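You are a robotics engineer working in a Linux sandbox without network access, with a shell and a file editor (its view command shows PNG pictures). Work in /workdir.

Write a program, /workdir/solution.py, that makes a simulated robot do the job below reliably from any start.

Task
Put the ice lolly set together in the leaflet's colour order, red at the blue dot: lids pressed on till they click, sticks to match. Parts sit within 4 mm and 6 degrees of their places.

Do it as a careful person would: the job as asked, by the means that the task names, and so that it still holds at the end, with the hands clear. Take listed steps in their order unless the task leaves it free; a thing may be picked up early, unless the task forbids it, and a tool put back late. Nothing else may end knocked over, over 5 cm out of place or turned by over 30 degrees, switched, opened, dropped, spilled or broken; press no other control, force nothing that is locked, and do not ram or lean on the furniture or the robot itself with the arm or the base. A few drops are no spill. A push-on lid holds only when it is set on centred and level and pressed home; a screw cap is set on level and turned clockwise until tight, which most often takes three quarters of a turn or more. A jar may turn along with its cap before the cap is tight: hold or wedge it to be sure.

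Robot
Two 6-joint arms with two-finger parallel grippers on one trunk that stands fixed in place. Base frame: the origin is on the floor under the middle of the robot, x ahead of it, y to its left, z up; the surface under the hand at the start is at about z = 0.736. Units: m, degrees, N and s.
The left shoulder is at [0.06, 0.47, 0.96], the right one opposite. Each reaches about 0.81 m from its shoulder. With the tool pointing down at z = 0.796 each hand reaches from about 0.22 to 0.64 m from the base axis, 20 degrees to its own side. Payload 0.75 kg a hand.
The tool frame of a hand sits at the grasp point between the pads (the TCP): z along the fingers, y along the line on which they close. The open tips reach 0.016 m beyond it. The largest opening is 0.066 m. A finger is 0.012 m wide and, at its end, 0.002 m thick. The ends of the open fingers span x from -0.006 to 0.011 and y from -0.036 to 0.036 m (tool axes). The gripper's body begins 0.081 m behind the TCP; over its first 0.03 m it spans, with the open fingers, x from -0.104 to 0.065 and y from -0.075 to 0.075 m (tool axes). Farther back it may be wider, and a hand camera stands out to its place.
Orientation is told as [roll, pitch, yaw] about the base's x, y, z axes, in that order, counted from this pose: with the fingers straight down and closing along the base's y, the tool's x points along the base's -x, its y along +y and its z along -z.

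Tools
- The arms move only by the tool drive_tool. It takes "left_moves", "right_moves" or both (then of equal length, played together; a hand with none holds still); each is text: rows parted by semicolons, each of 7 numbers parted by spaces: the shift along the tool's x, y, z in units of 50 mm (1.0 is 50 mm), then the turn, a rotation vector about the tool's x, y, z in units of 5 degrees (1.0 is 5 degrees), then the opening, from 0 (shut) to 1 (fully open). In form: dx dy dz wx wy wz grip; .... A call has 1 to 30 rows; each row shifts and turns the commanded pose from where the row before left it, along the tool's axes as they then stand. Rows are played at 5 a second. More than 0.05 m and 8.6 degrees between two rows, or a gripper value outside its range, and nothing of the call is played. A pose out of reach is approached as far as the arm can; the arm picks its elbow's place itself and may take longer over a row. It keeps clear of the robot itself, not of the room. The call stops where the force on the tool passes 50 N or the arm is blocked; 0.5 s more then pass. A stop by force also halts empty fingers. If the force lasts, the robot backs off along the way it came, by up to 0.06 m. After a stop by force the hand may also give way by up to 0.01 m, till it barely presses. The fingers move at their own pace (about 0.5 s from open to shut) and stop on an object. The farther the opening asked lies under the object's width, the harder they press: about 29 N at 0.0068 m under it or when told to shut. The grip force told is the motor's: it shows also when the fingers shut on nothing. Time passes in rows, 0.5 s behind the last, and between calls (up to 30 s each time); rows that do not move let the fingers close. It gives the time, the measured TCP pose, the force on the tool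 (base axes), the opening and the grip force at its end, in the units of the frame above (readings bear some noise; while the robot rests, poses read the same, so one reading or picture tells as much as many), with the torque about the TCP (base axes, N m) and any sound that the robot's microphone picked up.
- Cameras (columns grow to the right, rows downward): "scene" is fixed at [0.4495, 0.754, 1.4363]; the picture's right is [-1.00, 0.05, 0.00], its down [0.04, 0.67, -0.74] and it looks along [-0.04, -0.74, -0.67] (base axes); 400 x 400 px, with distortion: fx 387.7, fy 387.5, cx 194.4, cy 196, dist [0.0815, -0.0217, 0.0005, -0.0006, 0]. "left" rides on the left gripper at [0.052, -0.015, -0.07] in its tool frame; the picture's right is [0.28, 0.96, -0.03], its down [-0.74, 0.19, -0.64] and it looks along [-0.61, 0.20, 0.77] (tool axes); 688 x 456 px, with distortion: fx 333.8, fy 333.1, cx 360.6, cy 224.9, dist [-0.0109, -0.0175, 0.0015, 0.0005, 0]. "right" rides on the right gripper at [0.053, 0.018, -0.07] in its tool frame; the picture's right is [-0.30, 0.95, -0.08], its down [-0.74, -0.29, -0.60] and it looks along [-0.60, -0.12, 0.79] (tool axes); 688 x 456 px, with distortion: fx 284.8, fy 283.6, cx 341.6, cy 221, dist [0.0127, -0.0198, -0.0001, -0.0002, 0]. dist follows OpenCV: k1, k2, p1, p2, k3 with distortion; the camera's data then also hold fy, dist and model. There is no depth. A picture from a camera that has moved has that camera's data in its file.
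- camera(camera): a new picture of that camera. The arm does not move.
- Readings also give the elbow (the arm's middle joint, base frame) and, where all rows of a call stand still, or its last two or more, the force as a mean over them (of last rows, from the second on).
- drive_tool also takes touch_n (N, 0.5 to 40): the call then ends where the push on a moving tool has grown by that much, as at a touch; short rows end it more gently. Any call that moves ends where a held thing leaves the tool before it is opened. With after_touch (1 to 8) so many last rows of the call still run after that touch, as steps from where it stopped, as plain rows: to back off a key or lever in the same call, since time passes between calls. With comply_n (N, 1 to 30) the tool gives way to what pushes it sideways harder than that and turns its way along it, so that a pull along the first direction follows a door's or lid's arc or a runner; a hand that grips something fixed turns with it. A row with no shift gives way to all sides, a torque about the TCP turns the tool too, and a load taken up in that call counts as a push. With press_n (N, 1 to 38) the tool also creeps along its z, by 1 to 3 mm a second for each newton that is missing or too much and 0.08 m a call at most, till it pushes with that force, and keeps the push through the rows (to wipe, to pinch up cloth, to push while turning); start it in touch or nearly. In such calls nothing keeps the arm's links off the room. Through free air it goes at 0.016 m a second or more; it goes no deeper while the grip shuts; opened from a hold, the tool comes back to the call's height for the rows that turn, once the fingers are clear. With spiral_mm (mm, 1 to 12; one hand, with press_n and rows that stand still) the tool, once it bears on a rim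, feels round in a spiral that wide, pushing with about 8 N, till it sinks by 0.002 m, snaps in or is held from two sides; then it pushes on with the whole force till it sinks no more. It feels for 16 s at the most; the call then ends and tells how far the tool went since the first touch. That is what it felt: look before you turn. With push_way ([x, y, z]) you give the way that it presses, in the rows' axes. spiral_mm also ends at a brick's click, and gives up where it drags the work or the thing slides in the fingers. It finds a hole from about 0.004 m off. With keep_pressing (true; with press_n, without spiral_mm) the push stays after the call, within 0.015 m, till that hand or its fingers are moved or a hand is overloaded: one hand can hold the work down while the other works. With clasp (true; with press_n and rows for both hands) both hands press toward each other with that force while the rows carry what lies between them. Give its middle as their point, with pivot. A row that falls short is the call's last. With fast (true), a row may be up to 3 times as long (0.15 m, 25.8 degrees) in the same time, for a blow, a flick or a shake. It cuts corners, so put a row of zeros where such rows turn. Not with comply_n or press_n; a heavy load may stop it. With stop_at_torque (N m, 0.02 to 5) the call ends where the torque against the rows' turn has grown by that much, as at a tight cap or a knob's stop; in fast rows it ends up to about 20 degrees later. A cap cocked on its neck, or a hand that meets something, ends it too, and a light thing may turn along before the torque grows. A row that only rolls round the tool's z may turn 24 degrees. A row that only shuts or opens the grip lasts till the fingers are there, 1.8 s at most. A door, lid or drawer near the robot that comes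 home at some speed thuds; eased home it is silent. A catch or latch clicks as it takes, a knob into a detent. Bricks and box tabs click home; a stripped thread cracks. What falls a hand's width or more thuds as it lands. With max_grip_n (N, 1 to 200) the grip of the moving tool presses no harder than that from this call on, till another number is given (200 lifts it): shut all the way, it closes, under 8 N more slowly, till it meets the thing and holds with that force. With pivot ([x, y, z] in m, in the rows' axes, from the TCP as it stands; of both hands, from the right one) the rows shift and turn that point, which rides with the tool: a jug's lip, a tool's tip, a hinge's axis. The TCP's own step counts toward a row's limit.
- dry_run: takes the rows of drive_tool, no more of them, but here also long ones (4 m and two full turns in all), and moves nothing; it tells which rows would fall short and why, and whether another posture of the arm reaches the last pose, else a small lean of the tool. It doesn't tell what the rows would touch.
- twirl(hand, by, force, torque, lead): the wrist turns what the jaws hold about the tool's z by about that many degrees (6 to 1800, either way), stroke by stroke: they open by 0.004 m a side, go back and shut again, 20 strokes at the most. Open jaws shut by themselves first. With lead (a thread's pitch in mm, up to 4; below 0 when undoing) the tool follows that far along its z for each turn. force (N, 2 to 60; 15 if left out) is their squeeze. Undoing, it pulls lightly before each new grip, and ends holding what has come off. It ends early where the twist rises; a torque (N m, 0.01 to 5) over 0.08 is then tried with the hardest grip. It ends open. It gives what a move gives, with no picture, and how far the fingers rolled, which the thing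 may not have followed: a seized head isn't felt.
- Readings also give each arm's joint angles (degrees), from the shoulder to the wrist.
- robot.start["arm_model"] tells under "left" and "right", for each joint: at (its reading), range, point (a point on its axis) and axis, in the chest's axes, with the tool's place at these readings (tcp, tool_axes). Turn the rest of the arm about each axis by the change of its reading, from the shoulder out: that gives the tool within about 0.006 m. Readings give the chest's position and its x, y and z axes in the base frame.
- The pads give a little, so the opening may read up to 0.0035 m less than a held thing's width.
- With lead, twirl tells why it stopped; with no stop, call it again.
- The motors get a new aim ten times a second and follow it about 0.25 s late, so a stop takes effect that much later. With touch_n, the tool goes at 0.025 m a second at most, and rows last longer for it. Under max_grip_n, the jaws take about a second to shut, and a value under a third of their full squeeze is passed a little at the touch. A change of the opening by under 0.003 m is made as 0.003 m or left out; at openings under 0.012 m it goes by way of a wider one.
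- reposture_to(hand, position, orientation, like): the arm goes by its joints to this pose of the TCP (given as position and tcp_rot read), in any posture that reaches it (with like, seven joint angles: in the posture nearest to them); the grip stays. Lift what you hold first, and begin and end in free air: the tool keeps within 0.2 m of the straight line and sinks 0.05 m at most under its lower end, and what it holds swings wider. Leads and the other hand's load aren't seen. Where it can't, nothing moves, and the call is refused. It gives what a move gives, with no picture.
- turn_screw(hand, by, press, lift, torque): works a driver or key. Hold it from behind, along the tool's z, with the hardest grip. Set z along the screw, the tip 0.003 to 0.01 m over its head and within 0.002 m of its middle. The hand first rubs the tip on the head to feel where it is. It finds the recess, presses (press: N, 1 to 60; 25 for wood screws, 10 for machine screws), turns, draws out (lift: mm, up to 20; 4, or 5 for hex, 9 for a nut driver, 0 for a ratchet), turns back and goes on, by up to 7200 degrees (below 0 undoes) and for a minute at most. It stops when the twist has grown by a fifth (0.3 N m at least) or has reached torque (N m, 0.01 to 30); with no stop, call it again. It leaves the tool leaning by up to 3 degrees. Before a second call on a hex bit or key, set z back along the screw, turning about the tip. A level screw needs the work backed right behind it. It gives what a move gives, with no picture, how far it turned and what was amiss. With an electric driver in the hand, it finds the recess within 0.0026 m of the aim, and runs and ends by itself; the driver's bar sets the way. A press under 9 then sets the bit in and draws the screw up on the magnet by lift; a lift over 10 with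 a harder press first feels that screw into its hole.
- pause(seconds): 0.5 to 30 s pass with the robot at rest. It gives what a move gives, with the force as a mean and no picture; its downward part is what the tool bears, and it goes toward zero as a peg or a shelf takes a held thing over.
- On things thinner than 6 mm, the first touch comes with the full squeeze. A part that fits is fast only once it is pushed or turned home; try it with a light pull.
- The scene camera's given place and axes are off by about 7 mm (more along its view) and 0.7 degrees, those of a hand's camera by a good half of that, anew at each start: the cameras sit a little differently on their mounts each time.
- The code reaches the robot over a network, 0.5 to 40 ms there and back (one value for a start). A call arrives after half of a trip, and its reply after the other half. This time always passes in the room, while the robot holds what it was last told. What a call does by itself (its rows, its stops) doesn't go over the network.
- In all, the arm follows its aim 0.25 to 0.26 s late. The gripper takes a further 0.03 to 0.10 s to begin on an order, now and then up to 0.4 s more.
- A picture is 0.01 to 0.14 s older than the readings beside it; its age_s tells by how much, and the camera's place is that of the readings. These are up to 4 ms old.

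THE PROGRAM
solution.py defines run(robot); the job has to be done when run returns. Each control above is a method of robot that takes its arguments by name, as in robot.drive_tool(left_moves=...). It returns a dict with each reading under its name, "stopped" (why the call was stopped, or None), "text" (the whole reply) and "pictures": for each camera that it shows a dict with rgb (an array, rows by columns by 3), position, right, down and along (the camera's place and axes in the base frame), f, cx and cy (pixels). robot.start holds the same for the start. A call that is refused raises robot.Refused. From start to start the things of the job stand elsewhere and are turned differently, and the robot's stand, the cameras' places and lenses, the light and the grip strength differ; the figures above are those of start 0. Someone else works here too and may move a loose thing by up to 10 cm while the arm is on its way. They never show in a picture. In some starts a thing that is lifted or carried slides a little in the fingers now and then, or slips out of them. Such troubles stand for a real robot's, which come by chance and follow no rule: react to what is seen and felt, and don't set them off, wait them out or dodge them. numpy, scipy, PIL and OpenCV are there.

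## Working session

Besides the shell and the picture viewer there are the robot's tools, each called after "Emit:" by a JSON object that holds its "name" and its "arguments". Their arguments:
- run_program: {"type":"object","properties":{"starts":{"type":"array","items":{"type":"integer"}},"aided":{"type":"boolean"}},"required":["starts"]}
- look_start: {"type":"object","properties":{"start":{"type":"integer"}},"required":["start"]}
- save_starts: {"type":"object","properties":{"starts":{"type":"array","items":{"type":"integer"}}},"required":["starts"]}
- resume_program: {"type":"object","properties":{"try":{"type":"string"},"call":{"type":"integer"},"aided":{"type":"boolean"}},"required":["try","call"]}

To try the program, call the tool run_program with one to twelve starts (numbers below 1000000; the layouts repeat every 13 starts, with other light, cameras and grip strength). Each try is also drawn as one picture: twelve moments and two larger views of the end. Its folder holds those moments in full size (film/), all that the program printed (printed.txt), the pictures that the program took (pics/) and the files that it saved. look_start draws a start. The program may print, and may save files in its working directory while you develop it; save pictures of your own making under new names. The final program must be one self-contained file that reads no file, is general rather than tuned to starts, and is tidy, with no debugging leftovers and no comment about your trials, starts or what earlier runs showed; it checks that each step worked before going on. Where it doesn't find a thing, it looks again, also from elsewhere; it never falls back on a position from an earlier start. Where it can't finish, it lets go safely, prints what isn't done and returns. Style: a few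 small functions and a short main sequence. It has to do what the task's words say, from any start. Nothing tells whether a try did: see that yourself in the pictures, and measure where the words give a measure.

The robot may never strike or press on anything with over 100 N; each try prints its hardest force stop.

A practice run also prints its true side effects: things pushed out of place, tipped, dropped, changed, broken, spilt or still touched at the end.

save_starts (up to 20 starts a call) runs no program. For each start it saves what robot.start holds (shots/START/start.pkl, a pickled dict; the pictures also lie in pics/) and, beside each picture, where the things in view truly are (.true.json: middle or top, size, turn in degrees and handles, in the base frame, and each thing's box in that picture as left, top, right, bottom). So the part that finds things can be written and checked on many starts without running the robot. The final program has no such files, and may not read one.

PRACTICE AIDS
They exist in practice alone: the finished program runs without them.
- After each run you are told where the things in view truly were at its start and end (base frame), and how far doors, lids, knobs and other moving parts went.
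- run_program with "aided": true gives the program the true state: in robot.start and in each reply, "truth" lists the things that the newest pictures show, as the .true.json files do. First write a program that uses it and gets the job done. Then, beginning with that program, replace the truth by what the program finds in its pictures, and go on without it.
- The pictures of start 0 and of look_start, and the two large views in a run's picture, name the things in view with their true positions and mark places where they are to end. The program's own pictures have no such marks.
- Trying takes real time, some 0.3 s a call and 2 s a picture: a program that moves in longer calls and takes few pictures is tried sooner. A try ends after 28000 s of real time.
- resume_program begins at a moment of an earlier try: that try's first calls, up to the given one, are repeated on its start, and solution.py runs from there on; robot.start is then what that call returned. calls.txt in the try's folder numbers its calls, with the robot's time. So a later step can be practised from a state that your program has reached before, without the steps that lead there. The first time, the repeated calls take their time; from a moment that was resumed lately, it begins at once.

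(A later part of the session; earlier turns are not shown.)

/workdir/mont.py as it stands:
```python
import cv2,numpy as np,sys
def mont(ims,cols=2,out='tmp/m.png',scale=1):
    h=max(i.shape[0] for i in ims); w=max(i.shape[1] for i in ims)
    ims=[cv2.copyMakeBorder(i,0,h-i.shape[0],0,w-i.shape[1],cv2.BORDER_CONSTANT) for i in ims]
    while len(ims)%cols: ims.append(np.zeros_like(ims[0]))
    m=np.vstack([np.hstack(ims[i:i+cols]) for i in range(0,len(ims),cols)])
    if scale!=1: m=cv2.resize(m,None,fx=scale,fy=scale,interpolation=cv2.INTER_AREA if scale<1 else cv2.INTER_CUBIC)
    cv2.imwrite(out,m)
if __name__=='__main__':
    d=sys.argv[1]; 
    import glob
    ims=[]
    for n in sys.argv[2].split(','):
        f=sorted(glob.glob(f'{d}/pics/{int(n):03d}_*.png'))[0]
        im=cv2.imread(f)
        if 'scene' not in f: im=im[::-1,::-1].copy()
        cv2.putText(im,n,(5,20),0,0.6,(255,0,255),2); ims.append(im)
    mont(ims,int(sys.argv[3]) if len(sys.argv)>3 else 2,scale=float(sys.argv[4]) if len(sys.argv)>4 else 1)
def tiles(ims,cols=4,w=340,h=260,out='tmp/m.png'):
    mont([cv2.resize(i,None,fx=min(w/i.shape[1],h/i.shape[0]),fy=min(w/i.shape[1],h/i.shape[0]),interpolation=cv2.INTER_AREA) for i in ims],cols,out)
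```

Emit:
{"name": "run_program", "arguments": {"starts": [272,273,274,275,276,277,278,279,280,281,282,284]}}

```text
start 272: the program ran to its end; ended at 894 s after 714 calls; force stops 0; side effects: none; picture: runs/039_start272/film.png
truly, at the start (base frame, m): lolly stand middle [0.371, 0.028, 0.762], turned -13.0 degrees; lolly mould middle [0.612, 0.436, 0.779], turned 60.0 degrees; red lolly stick middle [0.573, 0.093, 0.798], turned 91.0 degrees; lolly mould middle [0.439, 0.215, 0.779], turned 13.0 degrees; yellow lolly stick middle [0.573, 0.044, 0.798], turned -89.0 degrees; lolly mould middle [0.505, 0.2, 0.779], turned -94.0 degrees; green lolly stick middle [0.571, 0.193, 0.798], turned -89.0 degrees; lolly mould middle [0.507, 0.332, 0.779], turned -150.0 degrees; blue lolly stick middle [0.569, 0.143, 0.798], turned 91.0 degrees; red drip lid middle [0.535, -0.14, 0.745], turned 174.0 degrees; yellow drip lid middle [0.555, -0.074, 0.745], turned 169.0 degrees; green drip lid middle [0.5, -0.236, 0.745], turned 67.0 degrees; blue drip lid middle [0.394, -0.202, 0.745], turned -171.0 degrees; stick holder middle [0.571, 0.118, 0.756], turned -89.0 degrees
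truly, at the end (base frame, m): lolly stand middle [0.367, 0.025, 0.762], turned -13.0 degrees; lolly mould middle [0.266, 0.049, 0.784], turned -13.0 degrees; red lolly stick middle [0.266, 0.049, 0.818], turned -13.0 degrees; lolly mould middle [0.402, 0.017, 0.784], turned -13.0 degrees; yellow lolly stick middle [0.334, 0.033, 0.818], turned 168.0 degrees; lolly mould middle [0.334, 0.033, 0.784], turned -13.0 degrees; red drip lid middle [0.266, 0.049, 0.829], turned 167.0 degrees; yellow drip lid middle [0.334, 0.033, 0.829], turned 168.0 degrees; green drip lid middle [0.402, 0.017, 0.829], turned -12.0 degrees
The lolly set is put together.

start 273: the program ran to its end; ended at 1087 s after 947 calls; force stops 0; side effects: none; picture: runs/039_start273/film.png
truly, at the start (base frame, m): lolly stand middle [0.361, 0.069, 0.763], turned -76.0 degrees; lolly mould middle [0.496, 0.402, 0.782], turned -5.0 degrees; red lolly stick middle [0.548, 0.163, 0.802], turned -91.0 degrees; lolly mould middle [0.576, 0.262, 0.782], turned 148.0 degrees; yellow lolly stick middle [0.546, 0.057, 0.802], turned -91.0 degrees; lolly mould middle [0.395, 0.359, 0.782], turned -9.0 degrees; green lolly stick middle [0.545, 0.004, 0.802], turned -91.0 degrees; lolly mould middle [0.481, 0.313, 0.782], turned 172.0 degrees; blue lolly stick middle [0.547, 0.11, 0.802], turned -91.0 degrees; red drip lid middle [0.505, -0.21, 0.745], turned 46.0 degrees; yellow drip lid middle [0.301, -0.084, 0.745], turned -168.0 degrees; green drip lid middle [0.376, -0.219, 0.745], turned -9.0 degrees; blue drip lid middle [0.556, -0.083, 0.745], turned 3.0 degrees; stick holder middle [0.545, 0.083, 0.757], turned -91.0 degrees
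truly, at the end (base frame, m): lolly stand middle [0.359, 0.069, 0.763], turned -76.0 degrees; lolly mould middle [0.368, 0.033, 0.787], turned -76.0 degrees; red lolly stick middle [0.332, 0.177, 0.824], turned -77.0 degrees; lolly mould middle [0.386, -0.04, 0.787], turned 104.0 degrees; yellow lolly stick middle [0.35, 0.106, 0.824], turned -76.0 degrees; lolly mould middle [0.35, 0.106, 0.787], turned -76.0 degrees; green lolly stick middle [0.368, 0.033, 0.824], turned -76.0 degrees; lolly mould middle [0.332, 0.177, 0.787], turned 104.0 degrees; blue lolly stick middle [0.385, -0.039, 0.824], turned -75.0 degrees; red drip lid middle [0.332, 0.177, 0.835], turned 103.0 degrees; yellow drip lid middle [0.35, 0.106, 0.835], turned 104.0 degrees; green drip lid middle [0.368, 0.033, 0.835], turned 104.0 degrees; blue drip lid middle [0.386, -0.04, 0.835], turned 105.0 degrees
The lolly set is put together.

start 274: the program ran to its end; ended at 900 s after 727 calls; force stops 0; side effects: none; picture: runs/039_start274/film.png
truly, at the start (base frame, m): lolly stand middle [0.393, -0.069, 0.758], turned -38.0 degrees; lolly mould middle [0.477, 0.062, 0.775], turned 50.0 degrees; red lolly stick middle [0.579, -0.124, 0.794], turned -79.0 degrees; lolly mould middle [0.414, 0.159, 0.775], turned 104.0 degrees; yellow lolly stick middle [0.602, -0.22, 0.794], turned -79.0 degrees; lolly mould middle [0.584, 0.28, 0.775], turned 173.0 degrees; green lolly stick middle [0.575, -0.174, 0.794], turned -69.0 degrees; lolly mould middle [0.464, 0.301, 0.775], turned -9.0 degrees; blue lolly stick middle [0.573, -0.076, 0.794], turned -79.0 degrees; red drip lid middle [0.504, -0.349, 0.742], turned -2.0 degrees; yellow drip lid middle [0.401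, -0.292, 0.742], turned -161.0 degrees; green drip lid middle [0.38, -0.39, 0.742], turned -43.0 degrees; blue drip lid middle [0.594, -0.303, 0.742], turned -177.0 degrees; stick holder middle [0.586, -0.148, 0.752], turned -79.0 degrees; leaflet middle [0.748, -0.139, 0.859], turned -93.0 degrees
truly, at the end (base frame, m): lolly stand middle [0.379, -0.084, 0.758], turned -38.0 degrees; lolly mould middle [0.46, -0.146, 0.78], turned -38.0 degrees; red lolly stick middle [0.298, -0.022, 0.814], turned -38.0 degrees; lolly mould middle [0.298, -0.022, 0.78], turned 142.0 degrees; yellow lolly stick middle [0.352, -0.063, 0.814], turned -37.0 degrees; lolly mould middle [0.406, -0.104, 0.78], turned 142.0 degrees; green lolly stick middle [0.406, -0.105, 0.814], turned -37.0 degrees; lolly mould middle [0.351, -0.063, 0.78], turned -38.0 degrees; blue lolly stick middle [0.46, -0.147, 0.814], turned -37.0 degrees; red drip lid middle [0.298, -0.022, 0.824], turned 142.0 degrees; yellow drip lid middle [0.351, -0.063, 0.824], turned -37.0 degrees; green drip lid middle [0.406, -0.104, 0.824], turned -37.0 degrees; blue drip lid middle [0.46, -0.146, 0.824], turned 143.0 degrees
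blue lid: the blue lid is not where it was
The lolly set is put together.

start 275: the program ran to its end; ended at 891 s after 724 calls; force stops 0; side effects: none; picture: runs/039_start275/film.png
truly, at the start (base frame, m): lolly stand middle [0.398, 0.048, 0.766], turned -154.0 degrees; lolly mould middle [0.489, 0.434, 0.785], turned -65.0 degrees; red lolly stick middle [0.627, 0.098, 0.805], turned -97.0 degrees; lolly mould middle [0.341, 0.274, 0.785], turned 66.0 degrees; yellow lolly stick middle [0.624, 0.045, 0.805], turned 83.0 degrees; lolly mould middle [0.411, 0.382, 0.785], turned 94.0 degrees; green lolly stick middle [0.637, 0.151, 0.805], turned -97.0 degrees; lolly mould middle [0.477, 0.335, 0.785], turned 93.0 degrees; blue lolly stick middle [0.615, -0.008, 0.805], turned 83.0 degrees; red drip lid middle [0.667, -0.314, 0.748], turned -26.0 degrees; yellow drip lid middle [0.584, -0.173, 0.748], turned 113.0 degrees; green drip lid middle [0.374, -0.233, 0.748], turned -152.0 degrees; blue drip lid middle [0.476, -0.276, 0.748], turned -100.0 degrees; stick holder middle [0.626, 0.072, 0.759], turned -97.0 degrees
truly, at the end (base frame, m): lolly stand middle [0.395, 0.047, 0.766], turned -155.0 degrees; lolly mould middle [0.428, 0.063, 0.79], turned 25.0 degrees; red lolly stick middle [0.495, 0.095, 0.827], turned -156.0 degrees; lolly mould middle [0.36, 0.031, 0.79], turned 25.0 degrees; yellow lolly stick middle [0.427, 0.063, 0.827], turned 24.0 degrees; lolly mould middle [0.495, 0.095, 0.79], turned 25.0 degrees; green lolly stick middle [0.359, 0.032, 0.827], turned -156.0 degrees; lolly mould middle [0.294, 0.0, 0.79], turned 25.0 degrees; blue lolly stick middle [0.294, 0.0, 0.827], turned 25.0 degrees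; red drip lid middle [0.495, 0.095, 0.838], turned 25.0 degrees; yellow drip lid middle [0.428, 0.063, 0.838], turned -155.0 degrees; green drip lid middle [0.36, 0.031, 0.838], turned -155.0 degrees; blue drip lid middle [0.294, 0.0, 0.838], turned -155.0 degrees
The lolly set is put together.

start 276: the program ran to its end; ended at 938 s after 706 calls; force stops 0; side effects: none; picture: runs/039_start276/film.png
truly, at the start (base frame, m): lolly stand middle [0.339, -0.087, 0.771], turned 86.0 degrees; lolly mould middle [0.5, 0.235, 0.787], turned 114.0 degrees; red lolly stick middle [0.576, 0.025, 0.806], turned -105.0 degrees; lolly mould middle [0.457, 0.305, 0.787], turned -40.0 degrees; yellow lolly stick middle [0.553, -0.069, 0.806], turned -105.0 degrees; lolly mould middle [0.661, 0.168, 0.787], turned -165.0 degrees; green lolly stick middle [0.591, 0.07, 0.806], turned -105.0 degrees; lolly mould middle [0.688, 0.291, 0.787], turned 35.0 degrees; blue lolly stick middle [0.566, -0.023, 0.806], turned -105.0 degrees; red drip lid middle [0.605, -0.257, 0.755], turned 154.0 degrees; yellow drip lid middle [0.429, -0.375, 0.755], turned -103.0 degrees; green drip lid middle [0.527, -0.295, 0.755], turned -168.0 degrees; blue drip lid middle [0.477, -0.202, 0.755], turned -110.0 degrees; stick holder middle [0.571, 0.001, 0.765], turned -105.0 degrees
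truly, at the end (base frame, m): lolly stand middle [0.336, -0.089, 0.771], turned 85.0 degrees; lolly mould middle [0.344, 0.011, 0.792], turned 85.0 degrees; red lolly stick middle [0.328, -0.19, 0.826], turned -93.0 degrees; lolly mould middle [0.338, -0.055, 0.792], turned -95.0 degrees; yellow lolly stick middle [0.334, -0.124, 0.826], turned -93.0 degrees; lolly mould middle [0.334, -0.123, 0.792], turned 86.0 degrees; green lolly stick middle [0.338, -0.055, 0.826], turned -97.0 degrees; lolly mould middle [0.328, -0.19, 0.792], turned -94.0 degrees; blue lolly stick middle [0.345, 0.011, 0.826], turned -95.0 degrees; red drip lid middle [0.328, -0.19, 0.836], turned -94.0 degrees; yellow drip lid middle [0.334, -0.123, 0.836], turned -93.0 degrees; green drip lid middle [0.338, -0.055, 0.836], turned -96.0 degrees; blue drip lid middle [0.344, 0.011, 0.836], turned -95.0 degrees
white mould: the white mould is not to be seen in the fingers
The lolly set is put together.

start 277: the program ran to its end; ended at 992 s after 885 calls; force stops 0; side effects: none; picture: runs/039_start277/film.png
truly, at the start (base frame, m): lolly stand middle [0.377, 0.064, 0.756], turned -89.0 degrees; lolly mould middle [0.662, 0.074, 0.773], turned -87.0 degrees; red lolly stick middle [0.542, 0.073, 0.793], turned 77.0 degrees; lolly mould middle [0.492, 0.346, 0.773], turned 164.0 degrees; yellow lolly stick middle [0.55, 0.019, 0.793], turned -99.0 degrees; lolly mould middle [0.628, 0.296, 0.773], turned -168.0 degrees; green lolly stick middle [0.575, 0.166, 0.793], turned -99.0 degrees; lolly mould middle [0.538, 0.26, 0.773], turned -157.0 degrees; blue lolly stick middle [0.564, 0.117, 0.793], turned 81.0 degrees; red drip lid middle [0.451, -0.197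, 0.739], turned -111.0 degrees; yellow drip lid middle [0.568, -0.176, 0.739], turned 98.0 degrees; green drip lid middle [0.581, -0.296, 0.739], turned 41.0 degrees; blue drip lid middle [0.51, -0.092, 0.739], turned 111.0 degrees; stick holder middle [0.561, 0.093, 0.75], turned -99.0 degrees
truly, at the end (base frame, m): lolly stand middle [0.372, 0.065, 0.756], turned -89.0 degrees; lolly mould middle [0.37, 0.169, 0.778], turned -88.0 degrees; red lolly stick middle [0.37, 0.17, 0.813], turned 93.0 degrees; lolly mould middle [0.373, 0.03, 0.778], turned 91.0 degrees; yellow lolly stick middle [0.37, 0.101, 0.813], turned -89.0 degrees; lolly mould middle [0.374, -0.039, 0.778], turned 91.0 degrees; green lolly stick middle [0.372, 0.03, 0.813], turned -89.0 degrees; lolly mould middle [0.371, 0.101, 0.778], turned 91.0 degrees; blue lolly stick middle [0.374, -0.039, 0.813], turned 91.0 degrees; red drip lid middle [0.37, 0.169, 0.823], turned -87.0 degrees; yellow drip lid middle [0.371, 0.101, 0.823], turned 91.0 degrees; green drip lid middle [0.373, 0.03, 0.823], turned 90.0 degrees; blue drip lid middle [0.374, -0.039, 0.823], turned 91.0 degrees
green lid: the green lid does not go in
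The lolly set is put together.

start 278: the program ran to its end; ended at 920 s after 703 calls; force stops 0; side effects: none; picture: runs/039_start278/film.png
truly, at the start (base frame, m): lolly stand middle [0.408, -0.062, 0.771], turned 97.0 degrees; lolly mould middle [0.38, 0.119, 0.788], turned -153.0 degrees; red lolly stick middle [0.597, -0.03, 0.807], turned 86.0 degrees; lolly mould middle [0.423, 0.259, 0.788], turned -15.0 degrees; yellow lolly stick middle [0.594, -0.08, 0.807], turned -94.0 degrees; lolly mould middle [0.526, 0.059, 0.788], turned -107.0 degrees; green lolly stick middle [0.603, 0.068, 0.807], turned -94.0 degrees; lolly mould middle [0.529, 0.186, 0.788], turned -25.0 degrees; blue lolly stick middle [0.597, 0.019, 0.807], turned 86.0 degrees; red drip lid middle [0.55, -0.143, 0.754], turned 11.0 degrees; yellow drip lid middle [0.712, -0.251, 0.754], turned 134.0 degrees; green drip lid middle [0.298, -0.212, 0.754], turned 138.0 degrees; blue drip lid middle [0.423, -0.308, 0.754], turned 49.0 degrees
truly, at the end (base frame, m): lolly stand middle [0.401, -0.064, 0.771], turned 96.0 degrees; lolly mould middle [0.411, -0.168, 0.793], turned 96.0 degrees; red lolly stick middle [0.411, -0.167, 0.827], turned 96.0 degrees; lolly mould middle [0.397, -0.03, 0.793], turned -84.0 degrees; yellow lolly stick middle [0.404, -0.099, 0.827], turned -84.0 degrees; lolly mould middle [0.39, 0.038, 0.793], turned -84.0 degrees; green lolly stick middle [0.397, -0.029, 0.827], turned -83.0 degrees; lolly mould middle [0.404, -0.099, 0.793], turned -84.0 degrees; blue lolly stick middle [0.39, 0.039, 0.827], turned 95.0 degrees; red drip lid middle [0.411, -0.168, 0.838], turned 95.0 degrees; yellow drip lid middle [0.404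, -0.099, 0.838], turned 96.0 degrees; green drip lid middle [0.397, -0.03, 0.838], turned -83.0 degrees; blue drip lid middle [0.39, 0.038, 0.838], turned 96.0 degrees
green lid: the green lid is not where it was
The lolly set is put together.

start 279: the program ran to its end; ended at 1053 s after 796 calls; force stops 0; side effects: none; picture: runs/039_start279/film.png
truly, at the start (base frame, m): lolly stand middle [0.3, 0.089, 0.763], turned -82.0 degrees; lolly mould middle [0.429, 0.297, 0.78], turned -76.0 degrees; red lolly stick middle [0.523, -0.005, 0.798], turned 125.0 degrees; lolly mould middle [0.6, 0.452, 0.78], turned -81.0 degrees; yellow lolly stick middle [0.55, -0.044, 0.798], turned -55.0 degrees; lolly mould middle [0.452, 0.38, 0.78], turned -114.0 degrees; green lolly stick middle [0.47, 0.072, 0.798], turned -55.0 degrees; lolly mould middle [0.547, 0.213, 0.78], turned 115.0 degrees; blue lolly stick middle [0.494, 0.032, 0.798], turned 125.0 degrees; red drip lid middle [0.538, -0.154, 0.748], turned 25.0 degrees; yellow drip lid middle [0.678, -0.196, 0.748], turned -34.0 degrees; green drip lid middle [0.565, -0.277, 0.748], turned -59.0 degrees; blue drip lid middle [0.468, -0.225, 0.748], turned 96.0 degrees; stick holder middle [0.509, 0.013, 0.758], turned -55.0 degrees; leaflet middle [0.76, 0.162, 0.877], turned -88.0 degrees
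truly, at the end (base frame, m): lolly stand middle [0.296, 0.097, 0.763], turned -81.0 degrees; lolly mould middle [0.301, 0.065, 0.784], turned -81.0 degrees; red lolly stick middle [0.282, 0.195, 0.817], turned 98.0 degrees; lolly mould middle [0.282, 0.195, 0.784], turned -82.0 degrees; yellow lolly stick middle [0.291, 0.129, 0.817], turned -81.0 degrees; lolly mould middle [0.291, 0.129, 0.784], turned -81.0 degrees; green lolly stick middle [0.301, 0.065, 0.817], turned -79.0 degrees; lolly mould middle [0.31, 0.0, 0.784], turned 98.0 degrees; blue lolly stick middle [0.31, -0.001, 0.817], turned 99.0 degrees; red drip lid middle [0.282, 0.195, 0.827], turned 98.0 degrees; yellow drip lid middle [0.291, 0.129, 0.827], turned 99.0 degrees; green drip lid middle [0.301, 0.065, 0.827], turned 100.0 degrees; blue drip lid middle [0.31, 0.0, 0.827], turned 99.0 degrees
red lid: the red lid is not where it was
red lid: the right arm cannot reach there
red lid: the right arm was stopped
red lid: it has left the fingers
The lolly set is put together.

start 280: the program ran to its end; ended at 815 s after 653 calls; force stops 0; side effects: none; picture: runs/039_start280/film.png
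truly, at the start (base frame, m): lolly stand middle [0.422, 0.107, 0.76], turned -39.0 degrees; lolly mould middle [0.39, 0.314, 0.777], turned 13.0 degrees; red lolly stick middle [0.612, 0.064, 0.795], turned 100.0 degrees; lolly mould middle [0.4, 0.44, 0.777], turned -168.0 degrees; yellow lolly stick middle [0.592, 0.158, 0.795], turned 100.0 degrees; lolly mould middle [0.521, 0.294, 0.777], turned -61.0 degrees; green lolly stick middle [0.583, 0.205, 0.795], turned -78.0 degrees; lolly mould middle [0.558, 0.518, 0.777], turned -139.0 degrees; blue lolly stick middle [0.603, 0.111, 0.795], turned -80.0 degrees; red drip lid middle [0.481, -0.234, 0.744], turned -80.0 degrees; yellow drip lid middle [0.539, -0.103, 0.744], turned -6.0 degrees; green drip lid middle [0.399, -0.066, 0.744], turned -113.0 degrees; blue drip lid middle [0.588, -0.226, 0.744], turned 59.0 degrees; stick holder middle [0.597, 0.135, 0.754], turned -80.0 degrees; leaflet middle [0.771, 0.111, 0.868], turned -86.0 degrees
truly, at the end (base frame, m): lolly stand middle [0.415, 0.113, 0.76], turned -40.0 degrees; lolly mould middle [0.441, 0.092, 0.781], turned -40.0 degrees; red lolly stick middle [0.337, 0.177, 0.815], turned 141.0 degrees; lolly mould middle [0.389, 0.134, 0.781], turned 140.0 degrees; yellow lolly stick middle [0.388, 0.134, 0.815], turned 140.0 degrees; lolly mould middle [0.337, 0.177, 0.781], turned -40.0 degrees; green lolly stick middle [0.441, 0.092, 0.815], turned -40.0 degrees; lolly mould middle [0.493, 0.048, 0.781], turned 140.0 degrees; blue lolly stick middle [0.493, 0.048, 0.815], turned -40.0 degrees; red drip lid middle [0.337, 0.177, 0.825], turned -39.0 degrees; yellow drip lid middle [0.389, 0.134, 0.825], turned -40.0 degrees; green drip lid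 middle [0.441, 0.092, 0.825], turned -40.0 degrees; blue drip lid middle [0.493, 0.048, 0.825], turned 140.0 degrees
The lolly set is put together.

start 281: the program ran to its end; ended at 1006 s after 825 calls; force stops 0; side effects: none; picture: runs/039_start281/film.png
truly, at the start (base frame, m): lolly stand middle [0.36, 0.057, 0.769], turned -47.0 degrees; lolly mould middle [0.557, 0.271, 0.787], turned 53.0 degrees; red lolly stick middle [0.596, 0.062, 0.807], turned -94.0 degrees; lolly mould middle [0.348, 0.337, 0.787], turned -33.0 degrees; yellow lolly stick middle [0.589, -0.041, 0.807], turned -94.0 degrees; lolly mould middle [0.504, 0.349, 0.787], turned -12.0 degrees; green lolly stick middle [0.6, 0.113, 0.807], turned -94.0 degrees; lolly mould middle [0.528, 0.201, 0.787], turned -133.0 degrees; blue lolly stick middle [0.593, 0.01, 0.807], turned -94.0 degrees; red drip lid middle [0.436, -0.223, 0.753], turned 149.0 degrees; yellow drip lid middle [0.653, -0.128, 0.753], turned -75.0 degrees; green drip lid middle [0.567, -0.194, 0.753], turned 35.0 degrees; blue drip lid middle [0.361, -0.276, 0.753], turned -26.0 degrees; stick holder middle [0.596, 0.036, 0.763], turned -94.0 degrees
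truly, at the end (base frame, m): lolly stand middle [0.356, 0.06, 0.769], turned -46.0 degrees; lolly mould middle [0.281, 0.138, 0.793], turned -46.0 degrees; red lolly stick middle [0.281, 0.138, 0.828], turned 134.0 degrees; lolly mould middle [0.381, 0.033, 0.793], turned -46.0 degrees; yellow lolly stick middle [0.332, 0.086, 0.828], turned -47.0 degrees; lolly mould middle [0.431, -0.019, 0.793], turned -47.0 degrees; green lolly stick middle [0.381, 0.033, 0.828], turned 135.0 degrees; lolly mould middle [0.332, 0.086, 0.793], turned 134.0 degrees; blue lolly stick middle [0.431, -0.019, 0.828], turned -47.0 degrees; red drip lid middle [0.281, 0.138, 0.839], turned 134.0 degrees; yellow drip lid middle [0.332, 0.086, 0.839], turned -46.0 degrees; green drip lid middle [0.381, 0.033, 0.839], turned 135.0 degrees; blue drip lid middle [0.431, -0.019, 0.839], turned 133.0 degrees
The lolly set is put together.

start 282: the program ran to its end; ended at 962 s after 859 calls; force stops 0; side effects: none; picture: runs/039_start282/film.png
truly, at the start (base frame, m): lolly stand middle [0.44, 0.054, 0.769], turned 92.0 degrees; lolly mould middle [0.372, 0.316, 0.787], turned -179.0 degrees; red lolly stick middle [0.569, 0.046, 0.807], turned -100.0 degrees; lolly mould middle [0.336, 0.173, 0.787], turned -57.0 degrees; yellow lolly stick middle [0.551, -0.054, 0.807], turned -100.0 degrees; lolly mould middle [0.505, 0.263, 0.787], turned 132.0 degrees; green lolly stick middle [0.581, 0.096, 0.807], turned -100.0 degrees; lolly mould middle [0.527, 0.16, 0.787], turned -24.0 degrees; blue lolly stick middle [0.563, -0.005, 0.807], turned -100.0 degrees; red drip lid middle [0.372, -0.176, 0.752], turned 164.0 degrees; yellow drip lid middle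 [0.57, -0.146, 0.752], turned 88.0 degrees; green drip lid middle [0.568, -0.348, 0.752], turned 159.0 degrees; blue drip lid middle [0.467, -0.14, 0.752], turned 164.0 degrees; stick holder middle [0.566, 0.021, 0.763], turned -100.0 degrees; leaflet middle [0.775, 0.094, 0.879], turned -83.0 degrees
truly, at the end (base frame, m): lolly stand middle [0.441, 0.058, 0.769], turned 92.0 degrees; lolly mould middle [0.436, 0.166, 0.792], turned 92.0 degrees; red lolly stick middle [0.445, -0.05, 0.828], turned -90.0 degrees; lolly mould middle [0.442, 0.021, 0.792], turned -88.0 degrees; yellow lolly stick middle [0.443, 0.021, 0.828], turned -89.0 degrees; lolly mould middle [0.439, 0.093, 0.792], turned 92.0 degrees; green lolly stick middle [0.439, 0.094, 0.828], turned -88.0 degrees; lolly mould middle [0.445, -0.05, 0.792], turned -88.0 degrees; blue lolly stick middle [0.436, 0.166, 0.828], turned -90.0 degrees; red drip lid middle [0.445, -0.05, 0.839], turned -89.0 degrees; yellow drip lid middle [0.442, 0.021, 0.839], turned 92.0 degrees; green drip lid middle [0.439, 0.093, 0.839], turned -88.0 degrees; blue drip lid middle [0.436, 0.166, 0.839], turned 92.0 degrees
The lolly set is put together.

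start 284: the program ran to its end; ended at 1579 s after 912 calls; force stops 0; side effects: none; picture: runs/039_start284/film.png
truly, at the start (base frame, m): lolly stand middle [0.345, 0.155, 0.776], turned -30.0 degrees; lolly mould middle [0.362, 0.354, 0.795], turned 22.0 degrees; red lolly stick middle [0.575, 0.133, 0.816], turned -85.0 degrees; lolly mould middle [0.575, 0.265, 0.795], turned 86.0 degrees; yellow lolly stick middle [0.585, 0.026, 0.816], turned -85.0 degrees; lolly mould middle [0.66, 0.167, 0.795], turned -180.0 degrees; green lolly stick middle [0.574, 0.187, 0.816], turned -85.0 degrees; lolly mould middle [0.643, 0.23, 0.795], turned -75.0 degrees; blue lolly stick middle [0.583, 0.08, 0.816], turned -85.0 degrees; red drip lid middle [0.358, -0.04, 0.758], turned 159.0 degrees; yellow drip lid middle [0.561, -0.052, 0.758], turned -20.0 degrees; green drip lid middle [0.587, -0.183, 0.758], turned 25.0 degrees; blue drip lid middle [0.49, -0.247, 0.758], turned 90.0 degrees; stick holder middle [0.579, 0.107, 0.769], turned -85.0 degrees
truly, at the end (base frame, m): lolly stand middle [0.335, 0.162, 0.776], turned -30.0 degrees; lolly mould middle [0.302, 0.181, 0.8], turned 150.0 degrees; red lolly stick middle [0.236, 0.218, 0.837], turned -29.0 degrees; lolly mould middle [0.236, 0.218, 0.8], turned 150.0 degrees; yellow lolly stick middle [0.302, 0.18, 0.837], turned -30.0 degrees; lolly mould middle [0.433, 0.105, 0.8], turned 150.0 degrees; green lolly stick middle [0.368, 0.142, 0.837], turned -28.0 degrees; lolly mould middle [0.368, 0.142, 0.8], turned 150.0 degrees; blue lolly stick middle [0.433, 0.104, 0.837], turned 147.0 degrees; red drip lid middle [0.236, 0.218, 0.849], turned -29.0 degrees; yellow drip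 lid middle [0.302, 0.181, 0.849], turned -30.0 degrees; green drip lid middle [0.368, 0.142, 0.849], turned 150.0 degrees; blue drip lid middle [0.433, 0.105, 0.849], turned 149.0 degrees
white mould: the left arm was stopped
white mould: it has left the fingers
white mould: the white mould is not where it was
The lolly set is put together.
```

View /workdir/runs/039_start272/film.png

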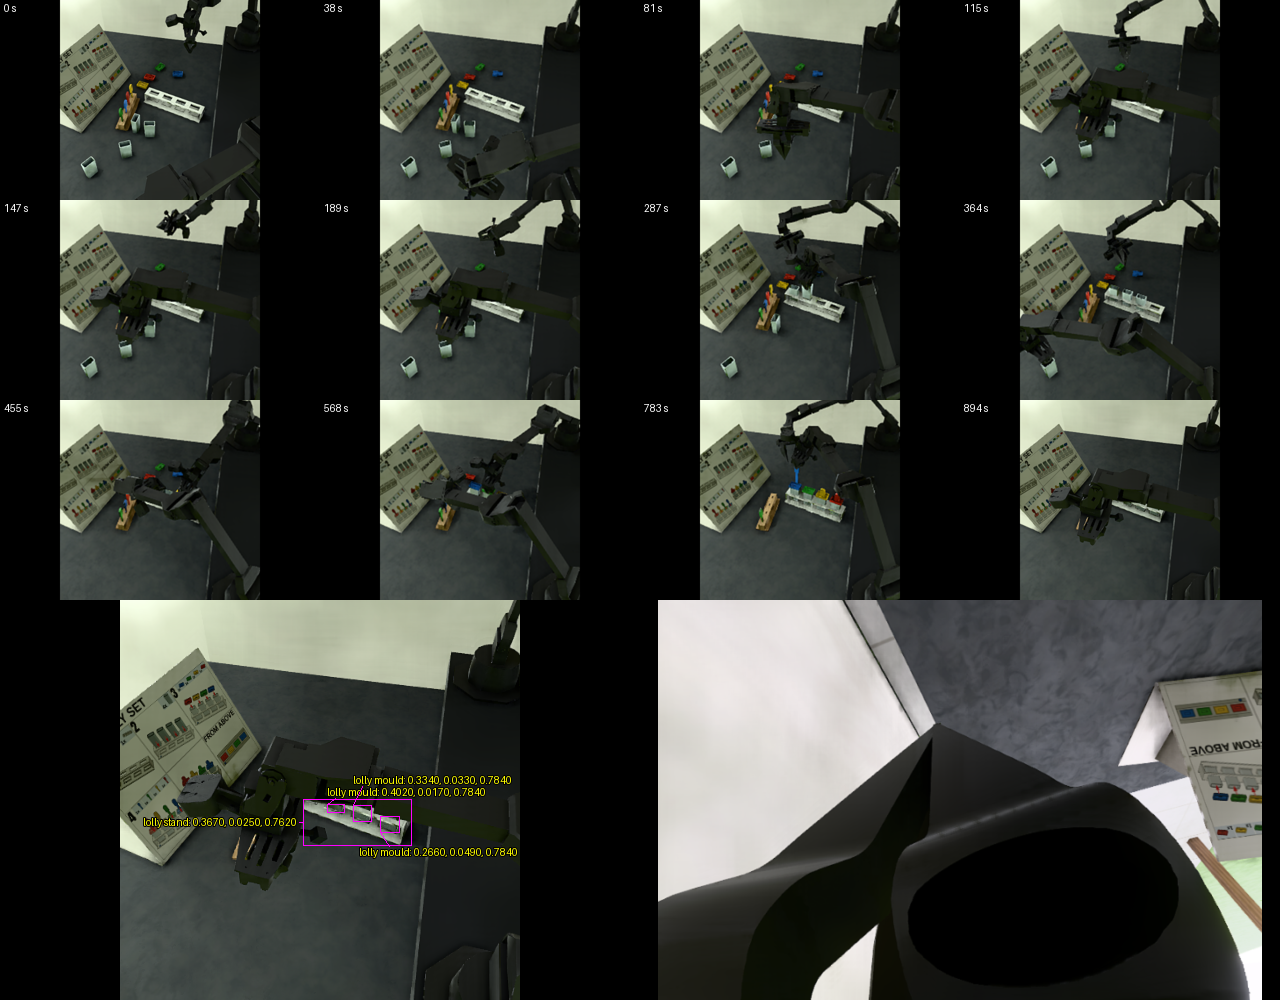

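```bash
cd /workdir && ls runs/039_start272 && ls runs/039_start272/pics | tail -12; for s in 279 284; do echo == $s; grep -n -i "left the\|stopp\|thud\|slip" runs/039_start$s/calls.txt | cut -c1-260 | head; done; tail -3 runs/039_start279/calls.txt | cut -c1-300
```

```text
calls.txt
film
film.png
pics
printed.txt
solution.py
744_left.json
744_left.png
745_right.json
745_right.png
749_left.json
749_left.png
752_left.json
752_left.png
757_right.json
757_right.png
760_right.json
760_right.png
== 279
== 284
794 1044.0 s camera
795 1052.1 s drive_tool
796 1053.0 s drive_tool
```

```bash
cd /workdir && python3 mont.py runs/039_start272 749,752,757,760 2 1.0; ls -la tmp/m.png
```

```text
-rw-r--r-- 1 agent agent 1640194 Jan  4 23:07 tmp/m.png
```

View /workdir/tmp/m.png

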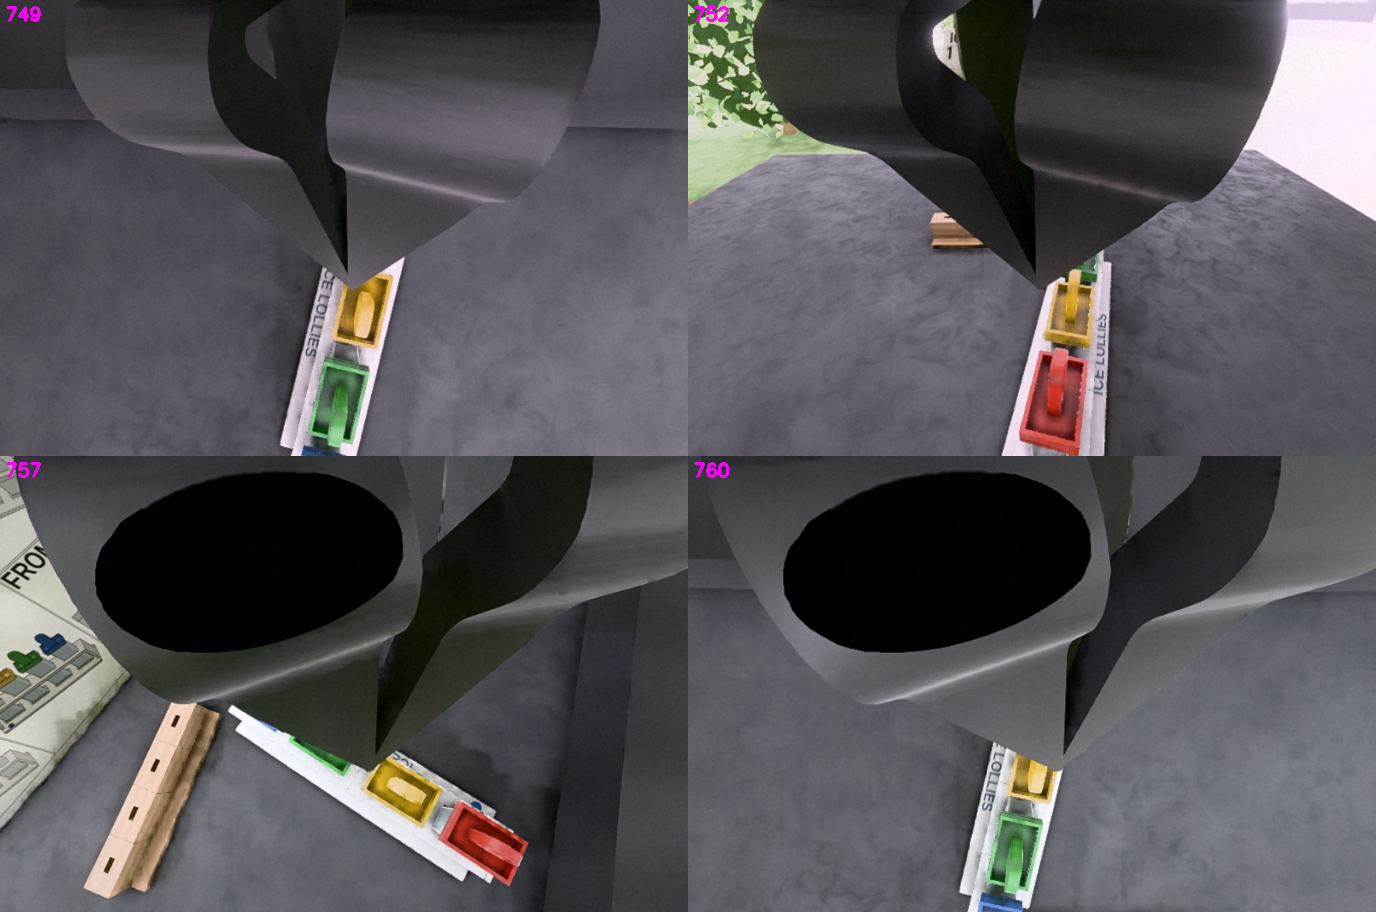

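View /workdir/runs/039_start279/film.png

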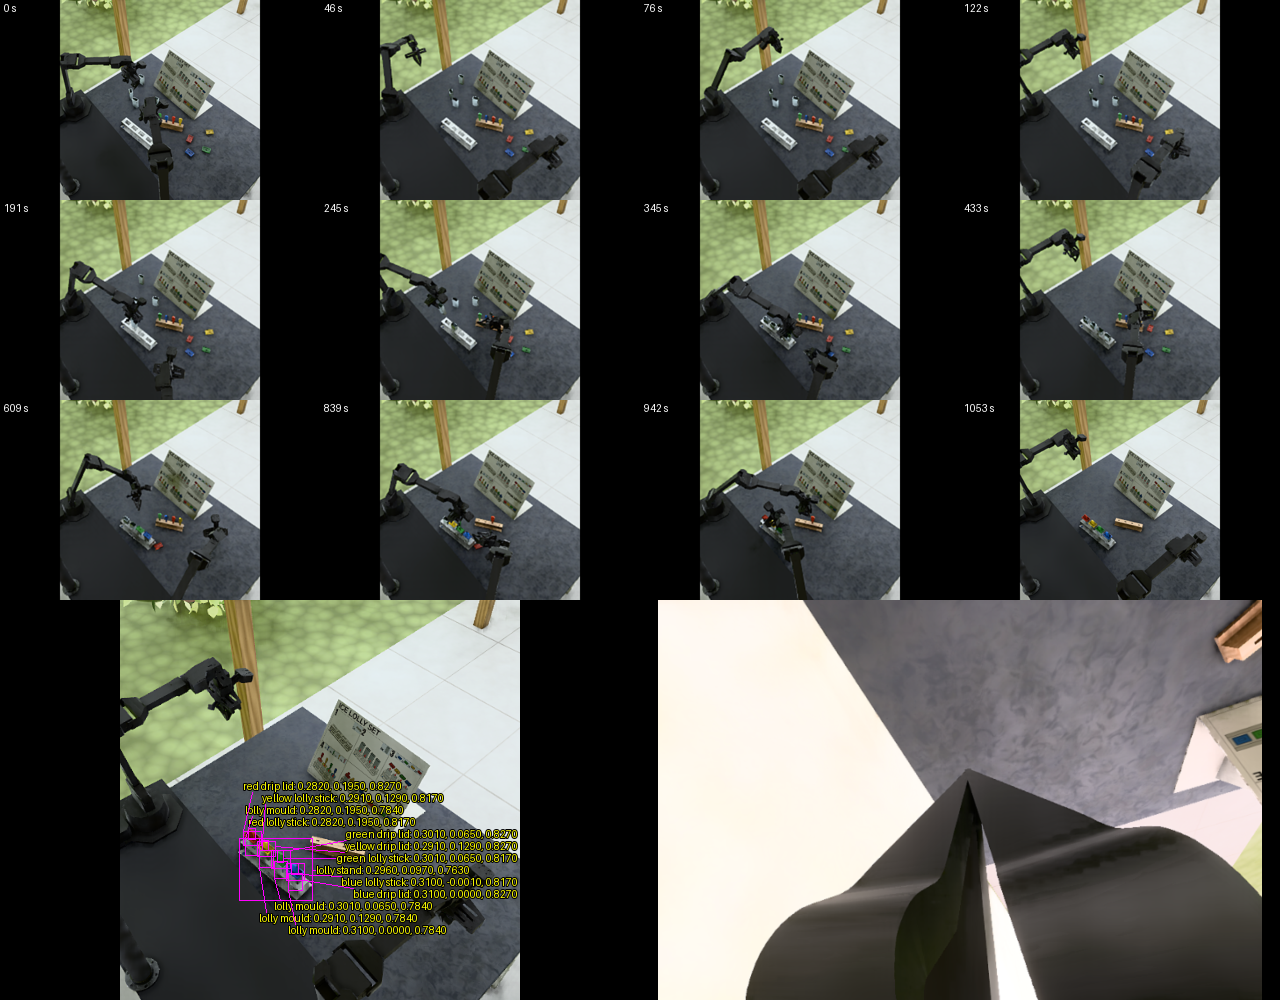

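View /workdir/runs/039_start284/film.png

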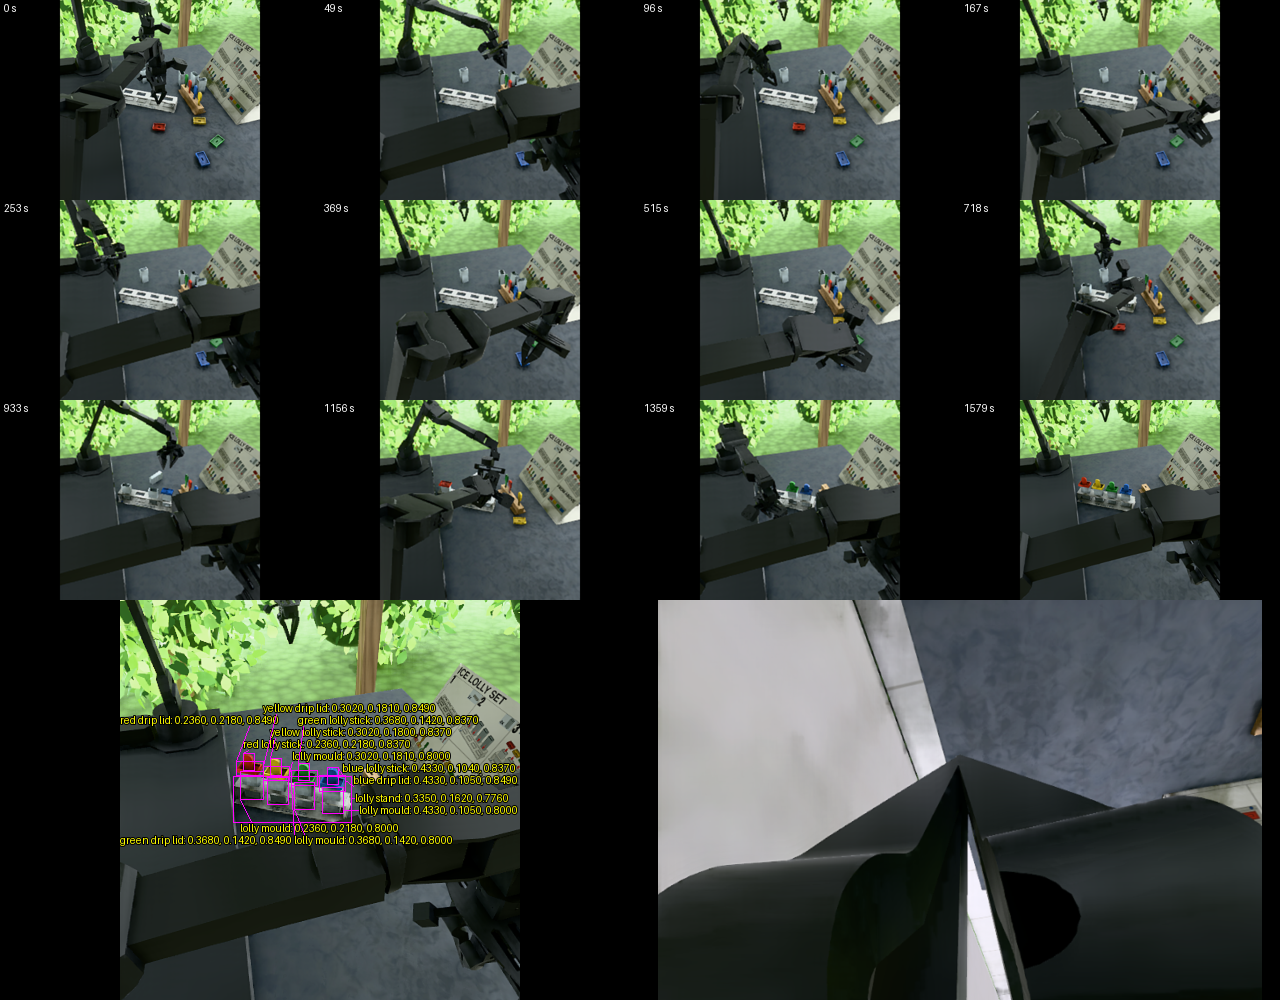

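```bash
cd /workdir && cp solution.py tmp/final_039.py && grep -n "def next_part" -A 14 src/*.py | cut -d- -f3- | head -20; grep -n "def inspect" -A 16 src/*.py | head -22; ls runs/039_start272/pics | grep png | tail -40 | tr '\n' ' '; cat sub.py | head -20
```

```text
src/p9_job.py:86:def next_part(scene):
    """The part in a hand, or the next by the leaflet's steps: the hardest first, while there is most room.

    What has failed again and again waits till the others are out of its way.
    """
    held = [part for part in scene.parts if part.parent in scene.arms]
    ranks = {part: (part.tries // 3, list(KINDS).index(part.kind), part.parent is not None) for part in scene.parts
             if part.goal and not part.done and part.tries < TRIES and (part.kind == 'mould' or part.goal.parent.done)}
    first = held or [part for part in ranks if ranks[part] == min(ranks.values())]
    return max(first, key=lambda part: cost_of(scene, part, [part.goal])[0] % OUT_OF_REACH, default=None)


def advance(scene, part):
    """Bring a part to its place, or to a stopover on the way there."""
    fast_lids = [lid for lid in scene.lids.values() if lid.clicked and lid.goal.parent is part]
src/p9_job.py:162:def inspect(scene):
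src/p9_job.py-163-    """Look at the set from both hands and judge its parts anew. Tells whether all is done."""
src/p9_job.py-164-    if scene.stand.parent:
src/p9_job.py-165-        places = PLACES[norm((PLACES - scene.stand.centre())[:, :2], axis=1) < 0.13]
src/p9_job.py-166-        views = [view for arm in scene.arms for view in survey(arm, places, 2, [])]
src/p9_job.py-167-        built = [part for part in scene.parts if scene.stand in part.chain()]
src/p9_job.py-168-        question(scene, built)
src/p9_job.py-169-        shares = [scene.track(clearest(scene, part, views)[:3], part) for part in built]
src/p9_job.py-170-        for part, share in zip(built, shares):
src/p9_job.py-171-            log(' FINAL', part, '%.2f' % share) #dbg
src/p9_job.py-172-            if share < DIMLY_SEEN and not any(other.parent is part for other in built):
src/p9_job.py-173-                part.lose()
src/p9_job.py-174-            judge(part)
src/p9_job.py-175-    return all(part.done for part in scene.parts if part.goal)
src/p9_job.py-176-
src/p9_job.py-177-
src/p9_job.py-178-def withdraw(scene):
643_left.png 644_right.png 651_left.png 652_right.png 657_left.png 658_right.png 661_left.png 663_left.png 668_left.png 673_left.png 674_right.png 678_left.png 679_right.png 684_left.png 685_right.png 690_left.png 691_right.png 694_left.png 696_left.png 704_left.png 707_left.png 708_right.png 711_left.png 712_right.png 720_left.png 721_right.png 723_left.png 724_right.png 726_left.png 727_right.png 733_left.png 734_right.png 738_left.png 739_right.png 744_left.png 745_right.png 749_left.png 752_left.png 757_right.png 760_right.png def sub(f,a,b):
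    f='/workdir/src/'+f if '/' not in f else f
    s=open(f).read();assert s.count(a)==1,(f,s.count(a),a);open(f,'w').write(s.replace(a,b))
def between(f,a,b,new):
    f='/workdir/src/'+f;s=open(f).read();i=s.index(a);j=s.index(b,i+1) if b else len(s);open(f,'w').write(s[:i]+new+s[j:])
```

```bash
cd /workdir && python3 mont.py runs/039_start272 744,745 2 1.0
```

```text
(no output)
```

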